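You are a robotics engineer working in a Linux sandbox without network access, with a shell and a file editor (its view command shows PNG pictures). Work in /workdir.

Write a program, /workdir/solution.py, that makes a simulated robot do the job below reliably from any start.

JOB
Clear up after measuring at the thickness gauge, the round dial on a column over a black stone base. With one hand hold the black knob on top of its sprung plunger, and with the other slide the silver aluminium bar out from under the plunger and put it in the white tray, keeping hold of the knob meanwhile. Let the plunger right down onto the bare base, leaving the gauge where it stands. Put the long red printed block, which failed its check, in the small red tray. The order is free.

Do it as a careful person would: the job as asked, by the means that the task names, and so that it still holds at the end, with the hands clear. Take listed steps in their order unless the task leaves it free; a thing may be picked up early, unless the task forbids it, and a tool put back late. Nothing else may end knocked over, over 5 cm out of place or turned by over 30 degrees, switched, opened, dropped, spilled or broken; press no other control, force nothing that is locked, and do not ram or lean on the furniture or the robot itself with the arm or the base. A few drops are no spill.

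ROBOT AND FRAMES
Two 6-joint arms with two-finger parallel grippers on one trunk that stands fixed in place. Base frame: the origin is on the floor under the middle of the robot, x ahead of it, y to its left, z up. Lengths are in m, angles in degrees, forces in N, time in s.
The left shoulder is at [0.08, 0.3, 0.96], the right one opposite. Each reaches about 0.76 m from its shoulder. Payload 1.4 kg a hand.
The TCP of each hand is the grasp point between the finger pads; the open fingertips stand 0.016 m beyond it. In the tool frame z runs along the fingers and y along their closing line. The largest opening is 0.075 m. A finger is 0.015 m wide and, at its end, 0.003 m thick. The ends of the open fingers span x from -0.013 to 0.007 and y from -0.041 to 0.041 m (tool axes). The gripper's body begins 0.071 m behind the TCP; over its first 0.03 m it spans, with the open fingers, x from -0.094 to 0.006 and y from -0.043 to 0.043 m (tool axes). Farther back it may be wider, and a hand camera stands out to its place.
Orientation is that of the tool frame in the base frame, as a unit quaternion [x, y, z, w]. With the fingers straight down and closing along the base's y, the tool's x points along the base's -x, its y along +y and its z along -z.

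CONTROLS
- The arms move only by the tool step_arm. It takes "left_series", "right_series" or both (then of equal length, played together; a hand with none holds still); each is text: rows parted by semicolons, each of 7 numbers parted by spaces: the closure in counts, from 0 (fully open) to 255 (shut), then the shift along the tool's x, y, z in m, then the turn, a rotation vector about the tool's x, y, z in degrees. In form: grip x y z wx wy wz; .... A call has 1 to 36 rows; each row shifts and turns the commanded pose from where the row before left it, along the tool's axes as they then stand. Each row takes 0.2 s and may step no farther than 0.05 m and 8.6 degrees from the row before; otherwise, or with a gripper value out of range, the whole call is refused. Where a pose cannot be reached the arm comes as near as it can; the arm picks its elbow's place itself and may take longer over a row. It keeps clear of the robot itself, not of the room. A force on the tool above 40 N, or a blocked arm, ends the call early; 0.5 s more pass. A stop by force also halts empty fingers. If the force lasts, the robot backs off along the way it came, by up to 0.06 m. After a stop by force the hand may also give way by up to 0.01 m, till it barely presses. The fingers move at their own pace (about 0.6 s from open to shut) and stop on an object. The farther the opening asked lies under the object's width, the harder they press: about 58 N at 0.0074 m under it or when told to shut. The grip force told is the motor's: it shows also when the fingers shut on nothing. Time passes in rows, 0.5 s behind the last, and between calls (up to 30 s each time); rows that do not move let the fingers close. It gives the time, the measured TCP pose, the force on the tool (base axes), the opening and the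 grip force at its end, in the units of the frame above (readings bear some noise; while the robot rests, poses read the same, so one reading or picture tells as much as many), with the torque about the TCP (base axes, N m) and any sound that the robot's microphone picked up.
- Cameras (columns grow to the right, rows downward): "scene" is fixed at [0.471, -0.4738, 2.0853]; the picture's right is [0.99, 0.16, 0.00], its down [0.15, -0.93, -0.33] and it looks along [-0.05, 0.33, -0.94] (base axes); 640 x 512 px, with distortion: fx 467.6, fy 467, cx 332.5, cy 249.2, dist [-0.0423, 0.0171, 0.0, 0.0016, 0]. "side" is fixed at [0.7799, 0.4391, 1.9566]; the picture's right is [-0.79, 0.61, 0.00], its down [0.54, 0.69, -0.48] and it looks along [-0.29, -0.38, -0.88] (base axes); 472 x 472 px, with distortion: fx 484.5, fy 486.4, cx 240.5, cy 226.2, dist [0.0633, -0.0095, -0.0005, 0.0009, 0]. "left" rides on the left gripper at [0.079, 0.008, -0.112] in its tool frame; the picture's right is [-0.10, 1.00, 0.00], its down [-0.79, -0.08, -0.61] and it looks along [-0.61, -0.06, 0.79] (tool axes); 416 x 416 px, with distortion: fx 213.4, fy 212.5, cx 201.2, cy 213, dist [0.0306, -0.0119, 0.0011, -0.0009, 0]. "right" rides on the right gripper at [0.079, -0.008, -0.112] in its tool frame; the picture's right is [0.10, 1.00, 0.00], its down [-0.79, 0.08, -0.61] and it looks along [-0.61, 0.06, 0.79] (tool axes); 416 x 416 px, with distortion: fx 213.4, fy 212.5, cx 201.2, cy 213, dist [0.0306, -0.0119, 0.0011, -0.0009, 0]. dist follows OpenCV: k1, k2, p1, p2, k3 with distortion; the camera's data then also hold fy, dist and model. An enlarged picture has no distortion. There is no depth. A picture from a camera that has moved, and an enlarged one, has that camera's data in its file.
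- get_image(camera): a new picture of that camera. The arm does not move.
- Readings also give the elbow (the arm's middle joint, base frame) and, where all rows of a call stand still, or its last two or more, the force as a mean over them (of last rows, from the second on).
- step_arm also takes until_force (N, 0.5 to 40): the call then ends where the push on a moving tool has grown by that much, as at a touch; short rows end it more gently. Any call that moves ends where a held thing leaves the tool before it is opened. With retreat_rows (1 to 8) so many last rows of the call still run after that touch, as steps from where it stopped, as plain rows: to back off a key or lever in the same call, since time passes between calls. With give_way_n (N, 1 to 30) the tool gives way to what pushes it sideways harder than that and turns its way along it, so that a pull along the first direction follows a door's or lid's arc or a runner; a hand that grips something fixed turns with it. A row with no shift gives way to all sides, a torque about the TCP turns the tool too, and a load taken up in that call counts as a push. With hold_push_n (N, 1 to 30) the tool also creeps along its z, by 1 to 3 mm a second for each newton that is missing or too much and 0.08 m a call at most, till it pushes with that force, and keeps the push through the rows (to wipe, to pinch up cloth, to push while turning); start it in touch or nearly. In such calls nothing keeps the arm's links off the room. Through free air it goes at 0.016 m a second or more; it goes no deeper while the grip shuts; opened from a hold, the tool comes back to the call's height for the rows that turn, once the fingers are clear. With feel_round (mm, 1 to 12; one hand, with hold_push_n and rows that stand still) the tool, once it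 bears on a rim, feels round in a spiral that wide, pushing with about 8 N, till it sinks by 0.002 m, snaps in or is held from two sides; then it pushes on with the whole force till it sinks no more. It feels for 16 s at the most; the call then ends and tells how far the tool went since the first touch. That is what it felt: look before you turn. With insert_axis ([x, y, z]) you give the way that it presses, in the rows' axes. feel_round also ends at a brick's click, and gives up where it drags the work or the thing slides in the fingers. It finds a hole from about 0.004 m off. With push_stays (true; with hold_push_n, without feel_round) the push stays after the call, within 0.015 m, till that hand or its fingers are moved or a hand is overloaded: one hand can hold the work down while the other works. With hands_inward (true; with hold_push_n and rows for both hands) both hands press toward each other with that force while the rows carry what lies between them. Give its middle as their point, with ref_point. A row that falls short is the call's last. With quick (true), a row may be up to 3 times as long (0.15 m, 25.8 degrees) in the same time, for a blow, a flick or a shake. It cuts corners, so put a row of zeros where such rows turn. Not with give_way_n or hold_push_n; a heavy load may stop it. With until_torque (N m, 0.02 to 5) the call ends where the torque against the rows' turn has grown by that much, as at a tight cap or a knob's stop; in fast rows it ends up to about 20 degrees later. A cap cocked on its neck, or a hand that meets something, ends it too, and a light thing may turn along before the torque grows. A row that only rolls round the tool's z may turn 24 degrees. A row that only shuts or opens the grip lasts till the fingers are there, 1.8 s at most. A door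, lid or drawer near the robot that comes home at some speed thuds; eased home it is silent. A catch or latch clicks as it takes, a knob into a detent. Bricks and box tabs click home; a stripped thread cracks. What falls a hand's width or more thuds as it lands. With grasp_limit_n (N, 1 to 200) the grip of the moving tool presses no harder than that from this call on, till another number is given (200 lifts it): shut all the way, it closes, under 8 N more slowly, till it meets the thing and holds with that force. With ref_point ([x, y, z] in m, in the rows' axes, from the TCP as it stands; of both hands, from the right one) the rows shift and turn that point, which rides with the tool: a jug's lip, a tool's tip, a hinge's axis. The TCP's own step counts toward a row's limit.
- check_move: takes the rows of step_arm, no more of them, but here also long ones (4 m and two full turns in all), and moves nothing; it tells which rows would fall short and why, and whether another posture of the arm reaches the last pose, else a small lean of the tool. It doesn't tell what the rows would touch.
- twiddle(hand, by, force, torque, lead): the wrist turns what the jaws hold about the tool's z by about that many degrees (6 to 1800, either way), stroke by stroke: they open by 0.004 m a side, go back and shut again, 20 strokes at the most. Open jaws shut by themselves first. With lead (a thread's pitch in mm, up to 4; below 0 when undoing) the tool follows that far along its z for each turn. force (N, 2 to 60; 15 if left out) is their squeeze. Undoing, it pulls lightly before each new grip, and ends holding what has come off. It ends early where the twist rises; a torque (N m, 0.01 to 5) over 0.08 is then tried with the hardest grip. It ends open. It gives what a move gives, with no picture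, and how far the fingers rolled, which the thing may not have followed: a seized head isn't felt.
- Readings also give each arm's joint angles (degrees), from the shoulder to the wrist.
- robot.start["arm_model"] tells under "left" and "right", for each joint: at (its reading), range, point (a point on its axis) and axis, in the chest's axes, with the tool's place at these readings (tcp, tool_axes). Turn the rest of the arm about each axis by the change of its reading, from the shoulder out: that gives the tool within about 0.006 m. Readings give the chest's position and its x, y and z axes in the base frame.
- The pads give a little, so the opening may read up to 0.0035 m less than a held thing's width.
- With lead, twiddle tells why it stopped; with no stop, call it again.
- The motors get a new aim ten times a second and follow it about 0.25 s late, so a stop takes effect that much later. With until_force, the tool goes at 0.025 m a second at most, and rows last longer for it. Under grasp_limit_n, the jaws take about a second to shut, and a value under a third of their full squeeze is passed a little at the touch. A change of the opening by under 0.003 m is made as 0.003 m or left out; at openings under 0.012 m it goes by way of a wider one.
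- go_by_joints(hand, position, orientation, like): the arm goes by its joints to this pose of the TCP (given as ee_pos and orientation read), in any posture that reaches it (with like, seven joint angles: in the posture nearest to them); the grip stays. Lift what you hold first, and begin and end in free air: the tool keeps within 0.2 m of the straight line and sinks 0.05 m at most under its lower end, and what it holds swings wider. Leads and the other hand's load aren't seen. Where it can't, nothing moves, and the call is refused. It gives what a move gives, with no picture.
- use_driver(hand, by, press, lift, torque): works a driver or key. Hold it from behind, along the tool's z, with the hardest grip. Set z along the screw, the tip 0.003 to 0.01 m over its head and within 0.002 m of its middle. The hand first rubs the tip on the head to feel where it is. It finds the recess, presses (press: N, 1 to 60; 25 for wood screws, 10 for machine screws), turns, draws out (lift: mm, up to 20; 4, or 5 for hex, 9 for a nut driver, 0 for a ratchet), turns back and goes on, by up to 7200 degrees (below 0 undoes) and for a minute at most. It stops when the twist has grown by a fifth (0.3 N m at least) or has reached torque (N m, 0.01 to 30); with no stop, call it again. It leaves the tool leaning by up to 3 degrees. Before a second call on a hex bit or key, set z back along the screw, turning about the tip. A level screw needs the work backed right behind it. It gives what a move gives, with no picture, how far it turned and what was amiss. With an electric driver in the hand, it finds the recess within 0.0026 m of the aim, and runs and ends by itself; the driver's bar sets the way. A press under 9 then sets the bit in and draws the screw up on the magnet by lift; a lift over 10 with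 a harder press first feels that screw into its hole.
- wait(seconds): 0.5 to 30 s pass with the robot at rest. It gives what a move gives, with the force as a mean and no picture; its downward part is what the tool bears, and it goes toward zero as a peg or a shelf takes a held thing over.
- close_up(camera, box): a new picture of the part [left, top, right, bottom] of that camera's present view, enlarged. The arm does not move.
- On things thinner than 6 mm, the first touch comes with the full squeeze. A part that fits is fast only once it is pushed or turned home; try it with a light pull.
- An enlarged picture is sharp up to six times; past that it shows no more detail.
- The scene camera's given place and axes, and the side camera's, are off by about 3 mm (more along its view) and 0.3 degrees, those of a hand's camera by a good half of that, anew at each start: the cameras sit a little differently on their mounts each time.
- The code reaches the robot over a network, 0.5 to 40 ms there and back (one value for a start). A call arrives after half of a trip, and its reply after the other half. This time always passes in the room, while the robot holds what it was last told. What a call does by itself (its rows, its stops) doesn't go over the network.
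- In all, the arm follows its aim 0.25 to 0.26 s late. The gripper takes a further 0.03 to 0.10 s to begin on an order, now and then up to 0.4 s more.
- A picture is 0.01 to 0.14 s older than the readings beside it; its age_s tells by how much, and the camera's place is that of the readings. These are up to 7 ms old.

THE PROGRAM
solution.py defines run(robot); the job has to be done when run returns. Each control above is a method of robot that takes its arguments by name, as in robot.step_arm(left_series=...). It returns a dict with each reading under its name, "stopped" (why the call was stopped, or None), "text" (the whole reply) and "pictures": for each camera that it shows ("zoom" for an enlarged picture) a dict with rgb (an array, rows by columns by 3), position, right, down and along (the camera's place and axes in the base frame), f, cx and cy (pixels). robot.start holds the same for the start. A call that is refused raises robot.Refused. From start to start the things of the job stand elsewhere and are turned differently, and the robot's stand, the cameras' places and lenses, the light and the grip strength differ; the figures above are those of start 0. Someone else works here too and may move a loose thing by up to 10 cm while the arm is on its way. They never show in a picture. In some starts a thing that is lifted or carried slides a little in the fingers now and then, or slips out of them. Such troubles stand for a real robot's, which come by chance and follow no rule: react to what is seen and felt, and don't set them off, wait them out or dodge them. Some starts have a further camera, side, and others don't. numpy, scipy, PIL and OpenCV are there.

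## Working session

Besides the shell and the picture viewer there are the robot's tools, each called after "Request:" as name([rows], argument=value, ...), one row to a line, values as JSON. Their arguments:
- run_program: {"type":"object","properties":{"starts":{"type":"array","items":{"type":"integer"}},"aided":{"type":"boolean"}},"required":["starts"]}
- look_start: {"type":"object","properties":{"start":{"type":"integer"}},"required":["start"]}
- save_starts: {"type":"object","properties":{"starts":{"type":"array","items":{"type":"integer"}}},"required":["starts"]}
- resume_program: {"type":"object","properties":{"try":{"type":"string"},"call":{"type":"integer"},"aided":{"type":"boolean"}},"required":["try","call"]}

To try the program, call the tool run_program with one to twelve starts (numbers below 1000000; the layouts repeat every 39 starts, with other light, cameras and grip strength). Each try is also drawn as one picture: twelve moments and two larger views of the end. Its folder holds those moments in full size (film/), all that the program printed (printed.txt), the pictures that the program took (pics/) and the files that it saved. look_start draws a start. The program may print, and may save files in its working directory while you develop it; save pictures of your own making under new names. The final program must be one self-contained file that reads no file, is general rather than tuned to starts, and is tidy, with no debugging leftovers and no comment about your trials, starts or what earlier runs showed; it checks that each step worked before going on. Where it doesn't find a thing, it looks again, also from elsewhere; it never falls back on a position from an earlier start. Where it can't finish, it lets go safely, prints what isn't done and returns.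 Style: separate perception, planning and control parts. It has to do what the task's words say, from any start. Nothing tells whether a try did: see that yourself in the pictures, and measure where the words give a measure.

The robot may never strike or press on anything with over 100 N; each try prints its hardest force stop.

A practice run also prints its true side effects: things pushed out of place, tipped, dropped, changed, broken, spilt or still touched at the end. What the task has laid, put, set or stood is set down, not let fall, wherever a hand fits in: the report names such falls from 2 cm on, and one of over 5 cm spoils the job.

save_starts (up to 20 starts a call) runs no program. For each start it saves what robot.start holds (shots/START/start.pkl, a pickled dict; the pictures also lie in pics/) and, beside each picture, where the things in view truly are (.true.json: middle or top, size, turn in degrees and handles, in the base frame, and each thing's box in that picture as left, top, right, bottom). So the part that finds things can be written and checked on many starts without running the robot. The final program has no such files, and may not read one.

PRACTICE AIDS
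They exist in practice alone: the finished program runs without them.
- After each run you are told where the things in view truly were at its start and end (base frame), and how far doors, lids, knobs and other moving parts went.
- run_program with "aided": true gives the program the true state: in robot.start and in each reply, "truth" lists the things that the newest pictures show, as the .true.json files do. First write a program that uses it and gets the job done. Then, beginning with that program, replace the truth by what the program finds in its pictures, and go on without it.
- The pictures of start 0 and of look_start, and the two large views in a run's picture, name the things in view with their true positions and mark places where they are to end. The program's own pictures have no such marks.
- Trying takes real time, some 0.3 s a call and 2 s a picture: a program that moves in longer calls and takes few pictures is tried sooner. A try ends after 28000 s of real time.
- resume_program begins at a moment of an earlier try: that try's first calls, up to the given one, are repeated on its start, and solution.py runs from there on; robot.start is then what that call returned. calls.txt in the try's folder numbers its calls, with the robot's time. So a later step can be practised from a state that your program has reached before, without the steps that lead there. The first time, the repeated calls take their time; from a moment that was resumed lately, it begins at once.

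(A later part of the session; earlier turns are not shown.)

View /workdir/runs/077_start907/film.png

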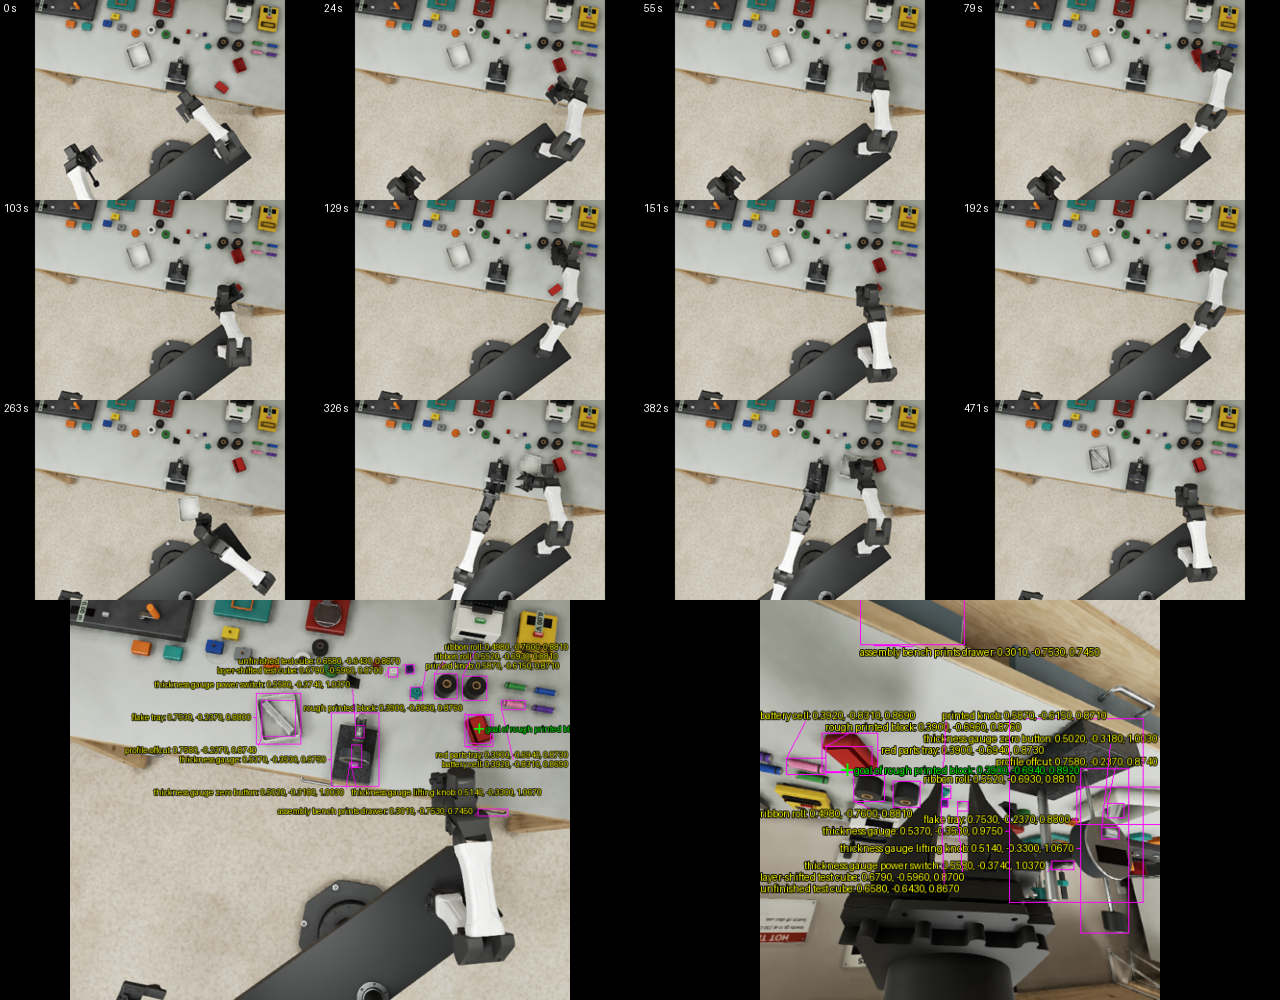

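View /workdir/runs/077_start913/film.png

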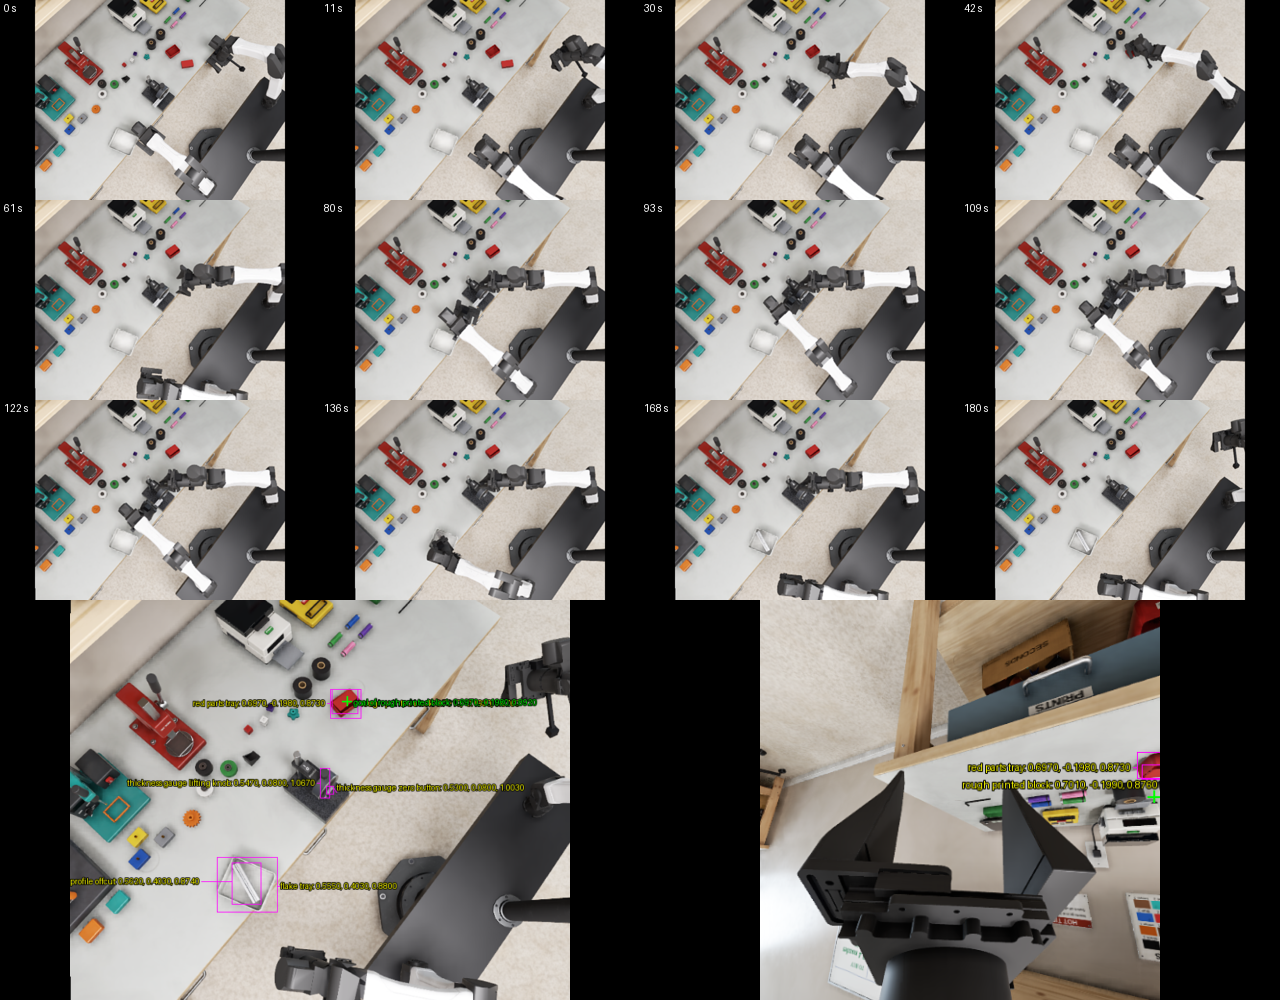

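Request:
run_program(starts=[914,915,916,917,918,919,920,921,922,923,924,925])

```text
start 914: the program ran to its end; ended at 205 s after 112 calls; force stops 0; side effects: none; picture: runs/078_start914/film.png
truly, at the start (base frame, m): thickness gauge lifting knob middle [0.597, -0.37, 1.087], slid to 0.0195 (shut 0.0, open 0.04); profile offcut middle [0.602, -0.36, 0.91], turned -90.0 degrees; flake tray middle [0.656, -0.075, 0.88], turned 99.0 degrees; rough printed block middle [0.704, -0.662, 0.872], turned -157.0 degrees; red parts tray middle [0.592, -0.74, 0.873], turned 117.0 degrees; assembly bench swatches drawer middle [0.746, 0.28, 0.745], slid to 0.0 (shut 0.0, open 0.33)
truly, at the end (base frame, m): thickness gauge lifting knob middle [0.597, -0.37, 1.087], slid to 0.0195 (shut 0.0, open 0.04); profile offcut middle [0.602, -0.36, 0.91], turned -90.0 degrees; flake tray middle [0.656, -0.075, 0.88], turned 99.0 degrees; rough printed block middle [0.704, -0.662, 0.872], turned -157.0 degrees; red parts tray middle [0.592, -0.74, 0.873], turned 117.0 degrees; thickness gauge zero button middle [0.58, -0.37, 1.003], slid to -0.0 (shut 0.0, open 0.003); thickness gauge middle [0.63, -0.37, 0.975], turned -90.0 degrees; thickness gauge power switch middle [0.66, -0.37, 1.037], turned to -12.0 degrees (shut -12.0, open 12.0)
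truly, parts that move: thickness gauge lifting knob slides from 0 (shut) to 40 (open) mm: 19.5 at the start, 19.5 to 19.5 on the way, 19.5 at the end; assembly bench swatches drawer slides from 0 (shut) to 330 (open) mm: 0 at the start, 0 to 0 on the way, 0 at the end; thickness gauge zero button slides from 0 (shut) to 3 (open) mm: -0 at the start, -0 to -0 on the way, -0 at the end; thickness gauge power switch turns from -12 (shut) to 12 (open) degrees: -12 at the start, -12 to -12 on the way, -12 at the end; assembly bench prints drawer slides from 0 (shut) to 330 (open) mm: 0 at the start, 0 to 0 on the way, 0 at the end
Not done: putting the block in the red tray, because the block is out of reach.
Not done: clearing the gauge, because the hands cannot reach both the knob and the bar.

start 915: the program ran to its end; ended at 185 s after 149 calls; force stops 0; side effects: none; picture: runs/078_start915/film.png
truly, at the start (base frame, m): thickness gauge lifting knob middle [0.497, 0.03, 1.087], slid to 0.0195 (shut 0.0, open 0.04); profile offcut middle [0.502, 0.04, 0.91], turned -90.0 degrees; flake tray middle [0.682, 0.194, 0.88], turned 178.0 degrees; rough printed block middle [0.561, -0.161, 0.872], turned 48.0 degrees; red parts tray middle [0.61, -0.265, 0.873], turned -57.0 degrees; thickness gauge middle [0.53, 0.03, 0.975], turned -90.0 degrees; assembly bench prints drawer middle [0.646, -0.42, 0.745], slid to 0.0 (shut 0.0, open 0.33); thickness gauge zero button middle [0.48, 0.03, 1.003], slid to -0.0 (shut 0.0, open 0.003); assembly bench fittings drawer middle [0.646, 0.13, 0.745], slid to 0.0 (shut 0.0, open 0.33); thickness gauge power switch middle [0.56, 0.03, 1.037], turned to -12.0 degrees (shut -12.0, open 12.0); printed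 gear middle [0.76, 0.32, 0.869], turned -90.0 degrees; ribbon roll middle [0.78, -0.29, 0.881], turned -90.0 degrees; battery cell middle [0.765, -0.41, 0.869], turned -90.0 degrees; ribbon roll middle [0.78, -0.2, 0.881], turned -90.0 degrees; printed knob middle [0.75, -0.12, 0.871], turned -90.0 degrees; printed housing middle [0.78, 0.41, 0.869], turned -90.0 degrees
truly, at the end (base frame, m): thickness gauge lifting knob middle [0.497, 0.03, 1.067], slid to -0.0 (shut 0.0, open 0.04); profile offcut middle [0.684, 0.193, 0.874], turned -52.0 degrees; flake tray middle [0.682, 0.194, 0.88], turned 178.0 degrees; rough printed block middle [0.608, -0.264, 0.876], turned 34.0 degrees; red parts tray middle [0.606, -0.264, 0.873], turned -54.0 degrees; assembly bench prints drawer middle [0.646, -0.42, 0.745], slid to 0.0 (shut 0.0, open 0.33); thickness gauge zero button middle [0.481, 0.03, 1.003], slid to -0.0 (shut 0.0, open 0.003)
truly, parts that move: thickness gauge lifting knob slides from 0 (shut) to 40 (open) mm: 19.5 at the start, -0 to 29.9 on the way, -0 at the end; assembly bench prints drawer slides from 0 (shut) to 330 (open) mm: 0 at the start, 0 to 0 on the way, 0 at the end; thickness gauge zero button slides from 0 (shut) to 3 (open) mm: -0 at the start, -0 to -0 on the way, -0 at the end; assembly bench fittings drawer slides from 0 (shut) to 330 (open) mm: 0 at the start, 0 to 0 on the way, 0 at the end; thickness gauge power switch turns from -12 (shut) to 12 (open) degrees: -12 at the start, -12 to -12 on the way, -12 at the end; second printed roller bearing slides from 0 (shut) to 6 (open) mm: 0 at the start, 0 to 0 on the way, 0 at the end; first printed roller bearing slides from 0 (shut) to 6 (open) mm: 0 at the start, 0 to 0 on the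 way, 0 at the end; third printed roller bearing slides from 0 (shut) to 6 (open) mm: 0 at the start, 0 to 0 on the way, 0 at the end

start 916: the program ran to its end; ended at 193 s after 152 calls; force stops 0; side effects: none; picture: runs/078_start916/film.png
truly, at the start (base frame, m): thickness gauge lifting knob middle [0.497, -0.02, 1.087], slid to 0.0195 (shut 0.0, open 0.04); profile offcut middle [0.502, -0.01, 0.91], turned -90.0 degrees; flake tray middle [0.582, 0.236, 0.88], turned -84.0 degrees; rough printed block middle [0.646, -0.352, 0.872], turned 164.0 degrees; red parts tray middle [0.607, -0.247, 0.873], turned 15.0 degrees; thickness gauge middle [0.53, -0.02, 0.975], turned -90.0 degrees; thickness gauge zero button middle [0.48, -0.02, 1.003], slid to -0.0 (shut 0.0, open 0.003); assembly bench prints drawer middle [0.646, -0.47, 0.745], slid to 0.0 (shut 0.0, open 0.33); thickness gauge power switch middle [0.56, -0.02, 1.037], turned to -12.0 degrees (shut -12.0, open 12.0); assembly bench fittings drawer middle [0.646, 0.08, 0.745], slid to 0.0 (shut 0.0, open 0.33); printed gear middle [0.76, 0.27, 0.869], turned -90.0 degrees; printed knob middle [0.75, -0.17, 0.871], turned -90.0 degrees; ribbon roll middle [0.78, -0.34, 0.881], turned -90.0 degrees; ribbon roll middle [0.78, -0.25, 0.881], turned -90.0 degrees; printed housing middle [0.78, 0.36, 0.869], turned -90.0 degrees; battery cell middle [0.765, -0.46, 0.869], turned -90.0 degrees
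truly, at the end (base frame, m): thickness gauge lifting knob middle [0.497, -0.02, 1.067], slid to -0.0 (shut 0.0, open 0.04); profile offcut middle [0.583, 0.237, 0.874], turned -27.0 degrees; flake tray middle [0.582, 0.236, 0.88], turned -84.0 degrees; rough printed block middle [0.611, -0.246, 0.876], turned 105.0 degrees; red parts tray middle [0.611, -0.245, 0.873], turned 14.0 degrees; assembly bench prints drawer middle [0.646, -0.47, 0.745], slid to 0.0 (shut 0.0, open 0.33)
truly, parts that move: thickness gauge lifting knob slides from 0 (shut) to 40 (open) mm: 19.5 at the start, -0 to 33.3 on the way, -0 at the end; thickness gauge zero button slides from 0 (shut) to 3 (open) mm: -0 at the start, -0 to -0 on the way, -0 at the end; assembly bench prints drawer slides from 0 (shut) to 330 (open) mm: 0 at the start, 0 to 0 on the way, 0 at the end; thickness gauge power switch turns from -12 (shut) to 12 (open) degrees: -12 at the start, -12 to -12 on the way, -12 at the end; assembly bench fittings drawer slides from 0 (shut) to 330 (open) mm: 0 at the start, 0 to 0 on the way, 0 at the end; cell tester cradle spring contact slides from 0 (shut) to 5 (open) mm: -0 at the start, -0 to -0 on the way, -0 at the end; second printed roller bearing slides from 0 (shut) to 6 (open) mm: 0 at the start, 0 to 0 on the way, 0 at the end; first printed roller bearing slides from 0 (shut) to 6 (open) mm: 0 at the start, 0 to 0 on the way, 0 at the end

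start 917: the program ran to its end; ended at 182 s after 156 calls; force stops 0; side effects: none; picture: runs/078_start917/film.png
truly, at the start (base frame, m): thickness gauge lifting knob middle [0.497, 0.03, 1.087], slid to 0.0195 (shut 0.0, open 0.04); profile offcut middle [0.502, 0.04, 0.91], turned -90.0 degrees; flake tray middle [0.559, 0.386, 0.88], turned 169.0 degrees; rough printed block middle [0.537, -0.241, 0.872], turned -32.0 degrees; red parts tray middle [0.53, -0.349, 0.873], turned -124.0 degrees; thickness gauge middle [0.53, 0.03, 0.975], turned -90.0 degrees; thickness gauge zero button middle [0.48, 0.03, 1.003], slid to -0.0 (shut 0.0, open 0.003); assembly bench prints drawer middle [0.646, -0.42, 0.745], slid to 0.0 (shut 0.0, open 0.33); assembly bench fittings drawer middle [0.646, 0.13, 0.745], slid to 0.0 (shut 0.0, open 0.33); thickness gauge power switch middle [0.56, 0.03, 1.037], turned to -12.0 degrees (shut -12.0, open 12.0); printed gear middle [0.76, 0.32, 0.869], turned -90.0 degrees; battery cell middle [0.765, -0.41, 0.869], turned -90.0 degrees; ribbon roll middle [0.78, -0.29, 0.881], turned -90.0 degrees; second printed housing brass insert middle [0.78, 0.41, 0.881], slid to 0.0 (shut 0.0, open 0.006); printed housing middle [0.78, 0.41, 0.869], turned -90.0 degrees; first printed roller bearing middle [0.79, 0.23, 0.879], slid to 0.0 (shut 0.0, open 0.006)
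truly, at the end (base frame, m): thickness gauge lifting knob middle [0.497, 0.03, 1.067], slid to -0.0 (shut 0.0, open 0.04); profile offcut middle [0.564, 0.389, 0.874], turned 43.0 degrees; flake tray middle [0.559, 0.386, 0.88], turned 169.0 degrees; rough printed block middle [0.533, -0.349, 0.876], turned -35.0 degrees; red parts tray middle [0.531, -0.347, 0.873], turned -125.0 degrees; thickness gauge zero button middle [0.48, 0.03, 1.003], slid to -0.0 (shut 0.0, open 0.003); assembly bench prints drawer middle [0.646, -0.42, 0.745], slid to 0.0 (shut 0.0, open 0.33)
truly, parts that move: thickness gauge lifting knob slides from 0 (shut) to 40 (open) mm: 19.5 at the start, -0 to 32.4 on the way, -0 at the end; thickness gauge zero button slides from 0 (shut) to 3 (open) mm: -0 at the start, -0 to -0 on the way, -0 at the end; assembly bench prints drawer slides from 0 (shut) to 330 (open) mm: 0 at the start, 0 to 0 on the way, 0 at the end; assembly bench fittings drawer slides from 0 (shut) to 330 (open) mm: 0 at the start, 0 to 0 on the way, 0 at the end; thickness gauge power switch turns from -12 (shut) to 12 (open) degrees: -12 at the start, -12 to -12 on the way, -12 at the end; second printed housing brass insert slides from 0 (shut) to 6 (open) mm: 0 at the start, 0 to 0 on the way, 0 at the end; first printed roller bearing slides from 0 (shut) to 6 (open) mm: 0 at the start, 0 to 0 on the way, 0 at the end; second printed roller bearing slides from 0 (shut) to 6 (open) mm: 0 at the start, 0 to 0 on the way, 0 at the end

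start 918: the program ran to its end; ended at 178 s after 156 calls; force stops 0; side effects: none; picture: runs/078_start918/film.png
truly, at the start (base frame, m): thickness gauge lifting knob middle [0.497, 0.03, 1.087], slid to 0.0195 (shut 0.0, open 0.04); profile offcut middle [0.502, 0.04, 0.91], turned -90.0 degrees; flake tray middle [0.554, 0.409, 0.88], turned -83.0 degrees; rough printed block middle [0.677, -0.142, 0.872], turned -79.0 degrees; red parts tray middle [0.67, -0.318, 0.873], turned 160.0 degrees; thickness gauge middle [0.53, 0.03, 0.975], turned -90.0 degrees; thickness gauge zero button middle [0.48, 0.03, 1.003], slid to -0.0 (shut 0.0, open 0.003); assembly bench prints drawer middle [0.646, -0.42, 0.745], slid to 0.0 (shut 0.0, open 0.33); assembly bench fittings drawer middle [0.646, 0.13, 0.745], slid to 0.0 (shut 0.0, open 0.33); thickness gauge power switch middle [0.56, 0.03, 1.037], turned to -12.0 degrees (shut -12.0, open 12.0); printed gear middle [0.76, 0.32, 0.869], turned -90.0 degrees; ribbon roll middle [0.78, -0.29, 0.881], turned -90.0 degrees; battery cell middle [0.765, -0.41, 0.869], turned -90.0 degrees; ribbon roll middle [0.78, -0.2, 0.881], turned -90.0 degrees; first printed roller bearing middle [0.79, 0.23, 0.879], slid to 0.0 (shut 0.0, open 0.006); printed housing middle [0.78, 0.41, 0.869], turned -90.0 degrees
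truly, at the end (base frame, m): thickness gauge lifting knob middle [0.497, 0.03, 1.067], slid to -0.0 (shut 0.0, open 0.04); profile offcut middle [0.556, 0.413, 0.874], turned 44.0 degrees; flake tray middle [0.554, 0.409, 0.88], turned -83.0 degrees; rough printed block middle [0.674, -0.315, 0.876], turned -111.0 degrees; red parts tray middle [0.673, -0.318, 0.873], turned 162.0 degrees; thickness gauge zero button middle [0.48, 0.03, 1.003], slid to -0.0 (shut 0.0, open 0.003); assembly bench prints drawer middle [0.646, -0.42, 0.745], slid to 0.0 (shut 0.0, open 0.33)
truly, parts that move: thickness gauge lifting knob slides from 0 (shut) to 40 (open) mm: 19.5 at the start, 0 to 29.9 on the way, -0 at the end; thickness gauge zero button slides from 0 (shut) to 3 (open) mm: -0 at the start, -0 to -0 on the way, -0 at the end; assembly bench prints drawer slides from 0 (shut) to 330 (open) mm: 0 at the start, 0 to 0 on the way, 0 at the end; assembly bench fittings drawer slides from 0 (shut) to 330 (open) mm: 0 at the start, 0 to 0 on the way, 0 at the end; thickness gauge power switch turns from -12 (shut) to 12 (open) degrees: -12 at the start, -12 to -12 on the way, -12 at the end; first printed roller bearing slides from 0 (shut) to 6 (open) mm: 0 at the start, 0 to 0 on the way, 0 at the end; cell tester cradle spring contact slides from 0 (shut) to 5 (open) mm: -0 at the start, -0 to -0 on the way, -0 at the end; tag printer print button slides from 0 (shut) to 3 (open) mm: -0 at the start, -0 to -0 on the way, -0 at the end

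start 919: the program ran to its end; ended at 244 s after 215 calls; force stops 0; side effects: none; picture: runs/078_start919/film.png
truly, at the start (base frame, m): thickness gauge lifting knob middle [0.547, 0.03, 1.087], slid to 0.0195 (shut 0.0, open 0.04); profile offcut middle [0.552, 0.04, 0.91], turned -90.0 degrees; flake tray middle [0.676, 0.372, 0.88], turned 118.0 degrees; rough printed block middle [0.562, -0.161, 0.872], turned 113.0 degrees; red parts tray middle [0.643, -0.415, 0.873], turned -54.0 degrees; thickness gauge middle [0.58, 0.03, 0.975], turned -90.0 degrees; assembly bench prints drawer middle [0.696, -0.42, 0.745], slid to 0.0 (shut 0.0, open 0.33); assembly bench fittings drawer middle [0.696, 0.13, 0.745], slid to 0.0 (shut 0.0, open 0.33); thickness gauge power switch middle [0.61, 0.03, 1.037], turned to -12.0 degrees (shut -12.0, open 12.0); printed gear middle [0.81, 0.32, 0.869], turned -90.0 degrees; battery cell middle [0.815, -0.41, 0.869], turned -90.0 degrees; ribbon roll middle [0.83, -0.29, 0.881], turned -90.0 degrees; printed knob middle [0.8, -0.12, 0.871], turned -90.0 degrees; ribbon roll middle [0.83, -0.2, 0.881], turned -90.0 degrees; printed housing middle [0.83, 0.41, 0.869], turned -90.0 degrees; first printed roller bearing middle [0.84, 0.23, 0.879], slid to 0.0 (shut 0.0, open 0.006)
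truly, at the end (base frame, m): thickness gauge lifting knob middle [0.547, 0.03, 1.067], slid to -0.0 (shut 0.0, open 0.04); profile offcut middle [0.68, 0.373, 0.874], turned 1.0 degrees; flake tray middle [0.676, 0.372, 0.88], turned 118.0 degrees; rough printed block middle [0.638, -0.415, 0.876], turned 39.0 degrees; red parts tray middle [0.638, -0.414, 0.873], turned -51.0 degrees
truly, parts that move: thickness gauge lifting knob slides from 0 (shut) to 40 (open) mm: 19.5 at the start, 0 to 32.7 on the way, -0 at the end; assembly bench prints drawer slides from 0 (shut) to 330 (open) mm: 0 at the start, 0 to 0 on the way, 0 at the end; assembly bench fittings drawer slides from 0 (shut) to 330 (open) mm: 0 at the start, 0 to 0 on the way, 0 at the end; thickness gauge power switch turns from -12 (shut) to 12 (open) degrees: -12 at the start, -12 to -12 on the way, -12 at the end; first printed roller bearing slides from 0 (shut) to 6 (open) mm: 0 at the start, 0 to 0 on the way, 0 at the end; thickness gauge zero button slides from 0 (shut) to 3 (open) mm: -0 at the start, -0 to -0 on the way, -0 at the end; tag printer power switch turns from -12 (shut) to 12 (open) degrees: -12 at the start, -12 to -12 on the way, -12 at the end; second printed roller bearing slides from 0 (shut) to 6 (open) mm: 0 at the start, 0 to 0 on the way, 0 at the end

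start 920: the program ran to its end; ended at 245 s after 180 calls; force stops 0; side effects: none; picture: runs/078_start920/film.png
truly, at the start (base frame, m): thickness gauge lifting knob middle [0.547, 0.03, 1.087], slid to 0.0195 (shut 0.0, open 0.04); profile offcut middle [0.552, 0.04, 0.91], turned -90.0 degrees; flake tray middle [0.641, 0.369, 0.88], turned -176.0 degrees; rough printed block middle [0.649, -0.214, 0.872], turned -66.0 degrees; red parts tray middle [0.701, -0.375, 0.873], turned 168.0 degrees; thickness gauge zero button middle [0.53, 0.03, 1.003], slid to -0.0 (shut 0.0, open 0.003); thickness gauge middle [0.58, 0.03, 0.975], turned -90.0 degrees; assembly bench prints drawer middle [0.696, -0.42, 0.745], slid to 0.0 (shut 0.0, open 0.33); assembly bench fittings drawer middle [0.696, 0.13, 0.745], slid to 0.0 (shut 0.0, open 0.33); thickness gauge power switch middle [0.61, 0.03, 1.037], turned to -12.0 degrees (shut -12.0, open 12.0); printed gear middle [0.81, 0.32, 0.869], turned -90.0 degrees; battery cell middle [0.815, -0.41, 0.869], turned -90.0 degrees; ribbon roll middle [0.83, -0.29, 0.881], turned -90.0 degrees; printed knob middle [0.8, -0.12, 0.871], turned -90.0 degrees; ribbon roll middle [0.83, -0.2, 0.881], turned -90.0 degrees; printed housing middle [0.83, 0.41, 0.869], turned -90.0 degrees
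truly, at the end (base frame, m): thickness gauge lifting knob middle [0.547, 0.03, 1.067], slid to -0.0 (shut 0.0, open 0.04); profile offcut middle [0.641, 0.369, 0.874], turned 55.0 degrees; flake tray middle [0.641, 0.369, 0.88], turned -176.0 degrees; rough printed block middle [0.695, -0.376, 0.876], turned -99.0 degrees; red parts tray middle [0.695, -0.373, 0.873], turned 171.0 degrees
truly, parts that move: thickness gauge lifting knob slides from 0 (shut) to 40 (open) mm: 19.5 at the start, -0 to 32.2 on the way, -0 at the end; thickness gauge zero button slides from 0 (shut) to 3 (open) mm: -0 at the start, -0 to -0 on the way, -0 at the end; assembly bench prints drawer slides from 0 (shut) to 330 (open) mm: 0 at the start, 0 to 0 on the way, 0 at the end; assembly bench fittings drawer slides from 0 (shut) to 330 (open) mm: 0 at the start, 0 to 0 on the way, 0 at the end; thickness gauge power switch turns from -12 (shut) to 12 (open) degrees: -12 at the start, -12 to -12 on the way, -12 at the end; cell tester cradle spring contact slides from 0 (shut) to 5 (open) mm: -0 at the start, -0 to -0 on the way, -0 at the end; tag printer power switch turns from -12 (shut) to 12 (open) degrees: -12 at the start, -12 to -12 on the way, -12 at the end; second printed roller bearing slides from 0 (shut) to 6 (open) mm: 0 at the start, 0 to 0 on the way, 0 at the end

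start 921: the program ran to its end; ended at 230 s after 165 calls; force stops 0; side effects: none; picture: runs/078_start921/film.png
truly, at the start (base frame, m): thickness gauge lifting knob middle [0.547, 0.03, 1.087], slid to 0.0195 (shut 0.0, open 0.04); profile offcut middle [0.552, 0.04, 0.91], turned -90.0 degrees; flake tray middle [0.619, 0.222, 0.88], turned 143.0 degrees; rough printed block middle [0.602, -0.155, 0.872], turned -86.0 degrees; red parts tray middle [0.659, -0.432, 0.873], turned 145.0 degrees; thickness gauge zero button middle [0.53, 0.03, 1.003], slid to -0.0 (shut 0.0, open 0.003); thickness gauge middle [0.58, 0.03, 0.975], turned -90.0 degrees; assembly bench prints drawer middle [0.696, -0.42, 0.745], slid to 0.0 (shut 0.0, open 0.33); assembly bench fittings drawer middle [0.696, 0.13, 0.745], slid to 0.0 (shut 0.0, open 0.33); thickness gauge power switch middle [0.61, 0.03, 1.037], turned to -12.0 degrees (shut -12.0, open 12.0); printed gear middle [0.81, 0.32, 0.869], turned -90.0 degrees; battery cell middle [0.815, -0.41, 0.869], turned -90.0 degrees; ribbon roll middle [0.83, -0.29, 0.881], turned -90.0 degrees; printed knob middle [0.8, -0.12, 0.871], turned -90.0 degrees; ribbon roll middle [0.83, -0.2, 0.881], turned -90.0 degrees; printed housing middle [0.83, 0.41, 0.869], turned -90.0 degrees
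truly, at the end (base frame, m): thickness gauge lifting knob middle [0.547, 0.03, 1.067], slid to -0.0 (shut 0.0, open 0.04); profile offcut middle [0.622, 0.221, 0.874], turned 16.0 degrees; flake tray middle [0.619, 0.222, 0.88], turned 143.0 degrees; rough printed block middle [0.654, -0.432, 0.876], turned -124.0 degrees; red parts tray middle [0.655, -0.429, 0.873], turned 147.0 degrees
truly, parts that move: thickness gauge lifting knob slides from 0 (shut) to 40 (open) mm: 19.5 at the start, -0 to 28.6 on the way, -0 at the end; thickness gauge zero button slides from 0 (shut) to 3 (open) mm: -0 at the start, -0 to -0 on the way, -0 at the end; assembly bench prints drawer slides from 0 (shut) to 330 (open) mm: 0 at the start, 0 to 0 on the way, 0 at the end; assembly bench fittings drawer slides from 0 (shut) to 330 (open) mm: 0 at the start, 0 to 0 on the way, 0 at the end; thickness gauge power switch turns from -12 (shut) to 12 (open) degrees: -12 at the start, -12 to -12 on the way, -12 at the end; cell tester cradle spring contact slides from 0 (shut) to 5 (open) mm: -0 at the start, -0 to -0 on the way, -0 at the end; second printed roller bearing slides from 0 (shut) to 6 (open) mm: 0 at the start, 0 to 0 on the way, 0 at the end; first printed roller bearing slides from 0 (shut) to 6 (open) mm: 0 at the start, 0 to 0 on the way, 0 at the end

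start 922: the program ran to its end; ended at 203 s after 160 calls; force stops 0; side effects: none; picture: runs/078_start922/film.png
truly, at the start (base frame, m): thickness gauge lifting knob middle [0.497, 0.03, 1.087], slid to 0.0195 (shut 0.0, open 0.04); profile offcut middle [0.502, 0.04, 0.91], turned -90.0 degrees; flake tray middle [0.542, 0.339, 0.88], turned 124.0 degrees; rough printed block middle [0.488, -0.167, 0.872], turned 157.0 degrees; red parts tray middle [0.64, -0.257, 0.873], turned -7.0 degrees; thickness gauge middle [0.53, 0.03, 0.975], turned -90.0 degrees; thickness gauge zero button middle [0.48, 0.03, 1.003], slid to -0.0 (shut 0.0, open 0.003); assembly bench prints drawer middle [0.646, -0.42, 0.745], slid to 0.0 (shut 0.0, open 0.33); assembly bench fittings drawer middle [0.646, 0.13, 0.745], slid to 0.0 (shut 0.0, open 0.33); thickness gauge power switch middle [0.56, 0.03, 1.037], turned to -12.0 degrees (shut -12.0, open 12.0); printed gear middle [0.76, 0.32, 0.869], turned -90.0 degrees; ribbon roll middle [0.78, -0.29, 0.881], turned -90.0 degrees; battery cell middle [0.765, -0.41, 0.869], turned -90.0 degrees; ribbon roll middle [0.78, -0.2, 0.881], turned -90.0 degrees; printed knob middle [0.75, -0.12, 0.871], turned -90.0 degrees; second printed housing brass insert middle [0.78, 0.41, 0.881], slid to 0.0 (shut 0.0, open 0.006)
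truly, at the end (base frame, m): thickness gauge lifting knob middle [0.497, 0.03, 1.067], slid to -0.0 (shut 0.0, open 0.04); profile offcut middle [0.545, 0.339, 0.874], turned -3.0 degrees; flake tray middle [0.542, 0.339, 0.88], turned 124.0 degrees; rough printed block middle [0.636, -0.261, 0.876], turned 86.0 degrees; red parts tray middle [0.636, -0.256, 0.873], turned -4.0 degrees; thickness gauge zero button middle [0.481, 0.03, 1.003], slid to -0.0 (shut 0.0, open 0.003); assembly bench prints drawer middle [0.646, -0.42, 0.745], slid to 0.0 (shut 0.0, open 0.33)
truly, parts that move: thickness gauge lifting knob slides from 0 (shut) to 40 (open) mm: 19.5 at the start, -0 to 34.1 on the way, -0 at the end; thickness gauge zero button slides from 0 (shut) to 3 (open) mm: -0 at the start, -0 to -0 on the way, -0 at the end; assembly bench prints drawer slides from 0 (shut) to 330 (open) mm: 0 at the start, 0 to 0 on the way, 0 at the end; assembly bench fittings drawer slides from 0 (shut) to 330 (open) mm: 0 at the start, 0 to 0 on the way, 0 at the end; thickness gauge power switch turns from -12 (shut) to 12 (open) degrees: -12 at the start, -12 to -12 on the way, -12 at the end; second printed housing brass insert slides from 0 (shut) to 6 (open) mm: 0 at the start, 0 to 0 on the way, 0 at the end; second printed roller bearing slides from 0 (shut) to 6 (open) mm: 0 at the start, 0 to 0 on the way, 0 at the end; first printed roller bearing slides from 0 (shut) to 6 (open) mm: 0 at the start, 0 to 0 on the way, 0 at the end

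start 923: the program ran to its end; ended at 186 s after 157 calls; force stops 0; side effects: none; picture: runs/078_start923/film.png
truly, at the start (base frame, m): thickness gauge lifting knob middle [0.497, -0.02, 1.087], slid to 0.0195 (shut 0.0, open 0.04); profile offcut middle [0.502, -0.01, 0.91], turned -90.0 degrees; flake tray middle [0.519, 0.282, 0.88], turned 152.0 degrees; rough printed block middle [0.581, -0.22, 0.872], turned -149.0 degrees; red parts tray middle [0.621, -0.398, 0.873], turned -16.0 degrees; thickness gauge middle [0.53, -0.02, 0.975], turned -90.0 degrees; thickness gauge zero button middle [0.48, -0.02, 1.003], slid to -0.0 (shut 0.0, open 0.003); assembly bench prints drawer middle [0.646, -0.47, 0.745], slid to 0.0 (shut 0.0, open 0.33); thickness gauge power switch middle [0.56, -0.02, 1.037], turned to -12.0 degrees (shut -12.0, open 12.0); assembly bench fittings drawer middle [0.646, 0.08, 0.745], slid to 0.0 (shut 0.0, open 0.33); printed gear middle [0.76, 0.27, 0.869], turned -90.0 degrees; printed knob middle [0.75, -0.17, 0.871], turned -90.0 degrees; ribbon roll middle [0.78, -0.34, 0.881], turned -90.0 degrees; ribbon roll middle [0.78, -0.25, 0.881], turned -90.0 degrees; printed housing middle [0.78, 0.36, 0.869], turned -90.0 degrees; battery cell middle [0.765, -0.46, 0.869], turned -90.0 degrees
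truly, at the end (base frame, m): thickness gauge lifting knob middle [0.497, -0.02, 1.067], slid to -0.0 (shut 0.0, open 0.04); profile offcut middle [0.523, 0.284, 0.874], turned 29.0 degrees; flake tray middle [0.519, 0.282, 0.88], turned 152.0 degrees; rough printed block middle [0.615, -0.398, 0.876], turned -103.0 degrees; red parts tray middle [0.613, -0.401, 0.873], turned -11.0 degrees; assembly bench prints drawer middle [0.646, -0.47, 0.745], slid to 0.0 (shut 0.0, open 0.33)
truly, parts that move: thickness gauge lifting knob slides from 0 (shut) to 40 (open) mm: 19.5 at the start, -0 to 33.4 on the way, -0 at the end; thickness gauge zero button slides from 0 (shut) to 3 (open) mm: -0 at the start, -0 to -0 on the way, -0 at the end; assembly bench prints drawer slides from 0 (shut) to 330 (open) mm: 0 at the start, 0 to 0 on the way, 0 at the end; thickness gauge power switch turns from -12 (shut) to 12 (open) degrees: -12 at the start, -12 to -12 on the way, -12 at the end; assembly bench fittings drawer slides from 0 (shut) to 330 (open) mm: 0 at the start, 0 to 0 on the way, 0 at the end; tag printer power switch turns from -12 (shut) to 12 (open) degrees: -12 at the start, -12 to -12 on the way, -12 at the end; cell tester cradle spring contact slides from 0 (shut) to 5 (open) mm: -0 at the start, -0 to -0 on the way, -0 at the end; second printed roller bearing slides from 0 (shut) to 6 (open) mm: 0 at the start, 0 to 0 on the way, 0 at the end

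start 924: the program ran to its end; ended at 203 s after 147 calls; force stops 0; side effects: none; picture: runs/078_start924/film.png
truly, at the start (base frame, m): thickness gauge lifting knob middle [0.547, 0.03, 1.087], slid to 0.0195 (shut 0.0, open 0.04); profile offcut middle [0.552, 0.04, 0.91], turned -90.0 degrees; flake tray middle [0.616, 0.287, 0.88], turned 130.0 degrees; rough printed block middle [0.591, -0.23, 0.872], turned -77.0 degrees; red parts tray middle [0.672, -0.434, 0.873], turned 124.0 degrees; thickness gauge zero button middle [0.53, 0.03, 1.003], slid to -0.0 (shut 0.0, open 0.003); thickness gauge middle [0.58, 0.03, 0.975], turned -90.0 degrees; assembly bench prints drawer middle [0.696, -0.42, 0.745], slid to 0.0 (shut 0.0, open 0.33); assembly bench fittings drawer middle [0.696, 0.13, 0.745], slid to 0.0 (shut 0.0, open 0.33); thickness gauge power switch middle [0.61, 0.03, 1.037], turned to -12.0 degrees (shut -12.0, open 12.0); printed gear middle [0.81, 0.32, 0.869], turned -90.0 degrees; battery cell middle [0.815, -0.41, 0.869], turned -90.0 degrees; ribbon roll middle [0.83, -0.29, 0.881], turned -90.0 degrees; printed knob middle [0.8, -0.12, 0.871], turned -90.0 degrees; ribbon roll middle [0.83, -0.2, 0.881], turned -90.0 degrees; printed housing middle [0.83, 0.41, 0.869], turned -90.0 degrees
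truly, at the end (base frame, m): thickness gauge lifting knob middle [0.547, 0.03, 1.067], slid to -0.0 (shut 0.0, open 0.04); profile offcut middle [0.622, 0.288, 0.874], turned 4.0 degrees; flake tray middle [0.616, 0.287, 0.88], turned 130.0 degrees; rough printed block middle [0.669, -0.434, 0.876], turned -148.0 degrees; red parts tray middle [0.671, -0.433, 0.873], turned 126.0 degrees
truly, parts that move: thickness gauge lifting knob slides from 0 (shut) to 40 (open) mm: 19.5 at the start, -0 to 31.3 on the way, -0 at the end; thickness gauge zero button slides from 0 (shut) to 3 (open) mm: -0 at the start, -0 to -0 on the way, -0 at the end; assembly bench prints drawer slides from 0 (shut) to 330 (open) mm: 0 at the start, 0 to 0 on the way, 0 at the end; assembly bench fittings drawer slides from 0 (shut) to 330 (open) mm: 0 at the start, 0 to 0 on the way, 0 at the end; thickness gauge power switch turns from -12 (shut) to 12 (open) degrees: -12 at the start, -12 to -12 on the way, -12 at the end; cell tester cradle spring contact slides from 0 (shut) to 5 (open) mm: -0 at the start, -0 to -0 on the way, -0 at the end; second printed roller bearing slides from 0 (shut) to 6 (open) mm: 0 at the start, 0 to 0 on the way, 0 at the end; first printed roller bearing slides from 0 (shut) to 6 (open) mm: 0 at the start, 0 to 0 on the way, 0 at the end

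start 925: the program ran to its end; ended at 237 s after 207 calls; force stops 0; side effects: none; picture: runs/078_start925/film.png
truly, at the start (base frame, m): thickness gauge lifting knob middle [0.497, -0.02, 1.087], slid to 0.0195 (shut 0.0, open 0.04); profile offcut middle [0.502, -0.01, 0.91], turned -90.0 degrees; flake tray middle [0.579, 0.306, 0.88], turned -98.0 degrees; rough printed block middle [0.549, -0.224, 0.872], turned -166.0 degrees; red parts tray middle [0.611, -0.419, 0.873], turned -96.0 degrees; thickness gauge middle [0.53, -0.02, 0.975], turned -90.0 degrees; thickness gauge zero button middle [0.48, -0.02, 1.003], slid to -0.0 (shut 0.0, open 0.003); assembly bench prints drawer middle [0.646, -0.47, 0.745], slid to 0.0 (shut 0.0, open 0.33); thickness gauge power switch middle [0.56, -0.02, 1.037], turned to -12.0 degrees (shut -12.0, open 12.0); assembly bench fittings drawer middle [0.646, 0.08, 0.745], slid to 0.0 (shut 0.0, open 0.33); printed gear middle [0.76, 0.27, 0.869], turned -90.0 degrees; printed knob middle [0.75, -0.17, 0.871], turned -90.0 degrees; ribbon roll middle [0.78, -0.34, 0.881], turned -90.0 degrees; ribbon roll middle [0.78, -0.25, 0.881], turned -90.0 degrees; printed housing middle [0.78, 0.36, 0.869], turned -90.0 degrees; battery cell middle [0.765, -0.46, 0.869], turned -90.0 degrees
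truly, at the end (base frame, m): thickness gauge lifting knob middle [0.497, -0.02, 1.067], slid to -0.0 (shut 0.0, open 0.04); profile offcut middle [0.582, 0.308, 0.874], turned 28.0 degrees; flake tray middle [0.579, 0.306, 0.88], turned -98.0 degrees; rough printed block middle [0.61, -0.419, 0.876], turned 177.0 degrees; red parts tray middle [0.611, -0.419, 0.873], turned -96.0 degrees; assembly bench prints drawer middle [0.646, -0.47, 0.745], slid to 0.0 (shut 0.0, open 0.33); thickness gauge zero button middle [0.48, -0.02, 1.003], slid to -0.0 (shut 0.0, open 0.003)
truly, parts that move: thickness gauge lifting knob slides from 0 (shut) to 40 (open) mm: 19.5 at the start, -0 to 31 on the way, -0 at the end; thickness gauge zero button slides from 0 (shut) to 3 (open) mm: -0 at the start, -0 to -0 on the way, -0 at the end; assembly bench prints drawer slides from 0 (shut) to 330 (open) mm: 0 at the start, 0 to 0 on the way, 0 at the end; thickness gauge power switch turns from -12 (shut) to 12 (open) degrees: -12 at the start, -12 to -12 on the way, -12 at the end; assembly bench fittings drawer slides from 0 (shut) to 330 (open) mm: 0 at the start, 0 to 0 on the way, 0 at the end; cell tester cradle spring contact slides from 0 (shut) to 5 (open) mm: -0 at the start, -0 to -0 on the way, -0 at the end; second printed roller bearing slides from 0 (shut) to 6 (open) mm: 0 at the start, 0 to 0 on the way, 0 at the end; first printed roller bearing slides from 0 (shut) to 6 (open) mm: 0 at the start, 0 to 0 on the way, 0 at the end
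```

```bash
cd /workdir; for d in runs/078_start*; do echo "$d: $(cat $d/printed.txt | tr '\n' ' ')"; done; ls runs/078_start919; head -c 1500 runs/078_start919/calls.txt
```

```text
runs/078_start914: Not done: putting the block in the red tray, because the block is out of reach. Not done: clearing the gauge, because the hands cannot reach both the knob and the bar. 
runs/078_start915: 
runs/078_start916: 
runs/078_start917: 
runs/078_start918: 
runs/078_start919: 
runs/078_start920: 
runs/078_start921: 
runs/078_start922: 
runs/078_start923: 
runs/078_start924: 
runs/078_start925: 
calls.txt
film
film.png
pics
printed.txt
solution.py
1 2.1 s step_arm
2 4.3 s step_arm
3 5.2 s step_arm
4 6.1 s step_arm
5 6.1 s close_up
6 8.3 s close_up
7 8.8 s close_up
8 10.2 s close_up
9 10.4 s close_up
10 11.3 s close_up
11 11.6 s close_up
12 13.4 s close_up
13 13.8 s close_up
14 14.1 s close_up
15 14.4 s close_up
16 14.7 s close_up
17 16.7 s step_arm
18 19.1 s step_arm
19 19.1 s close_up
20 19.2 s close_up
21 19.4 s close_up
22 19.8 s close_up
23 22.2 s step_arm
24 23.5 s step_arm
25 23.5 s close_up
26 24.6 s step_arm
27 25.6 s step_arm
28 26.5 s step_arm
29 27.4 s step_arm
30 27.4 s close_up
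31 28.5 s step_arm
32 29.4 s step_arm
33 30.3 s step_arm
34 32.5 s step_arm
35 34.4 s step_arm
36 39.2 s step_arm
37 39.2 s close_up
38 40.5 s step_arm
39 41.5 s step_arm
40 42.4 s step_arm
41 42.4 s close_up
42 43.6 s step_arm
43 44.5 s step_arm
44 45.5 s step_arm
45 46.4 s step_arm
46 47.3 s step_arm
47 48.2 s step_arm
48 49.1 s step_arm
49 50.0 s step_arm
50 50.9 s step_arm
51 52.3 s step_arm
52 52.3 s close_up
53 52.8 s close_up
54 54.1 s close_up
55 59.1 s step_arm
56 59.1 s close_up
57 59.5 s close_up
58 59.9 s close_up
59 60.5 s close_up
60 64.0 s step_arm
61 69.5 s step_arm
62 69.5 s close_up
63 71.9 s step_arm
64 71.9 s close_up
65 74.3 s step_arm
66 74.3 s close_up
67 75.5 s step_arm
68 76.4 s step_arm
69 77.4 s step_arm
70 78.3 s step_arm
71 78.3 s close_up
72 79.5 s step_arm
73 79.5 s close_up
74 80.7 s step_arm
75 81.6 s step_arm
76 82.5 s step_arm
77 82.6 s close_up
78 87.8 s step_arm
79 89.7 s step_arm
80 94.1 s step_
```

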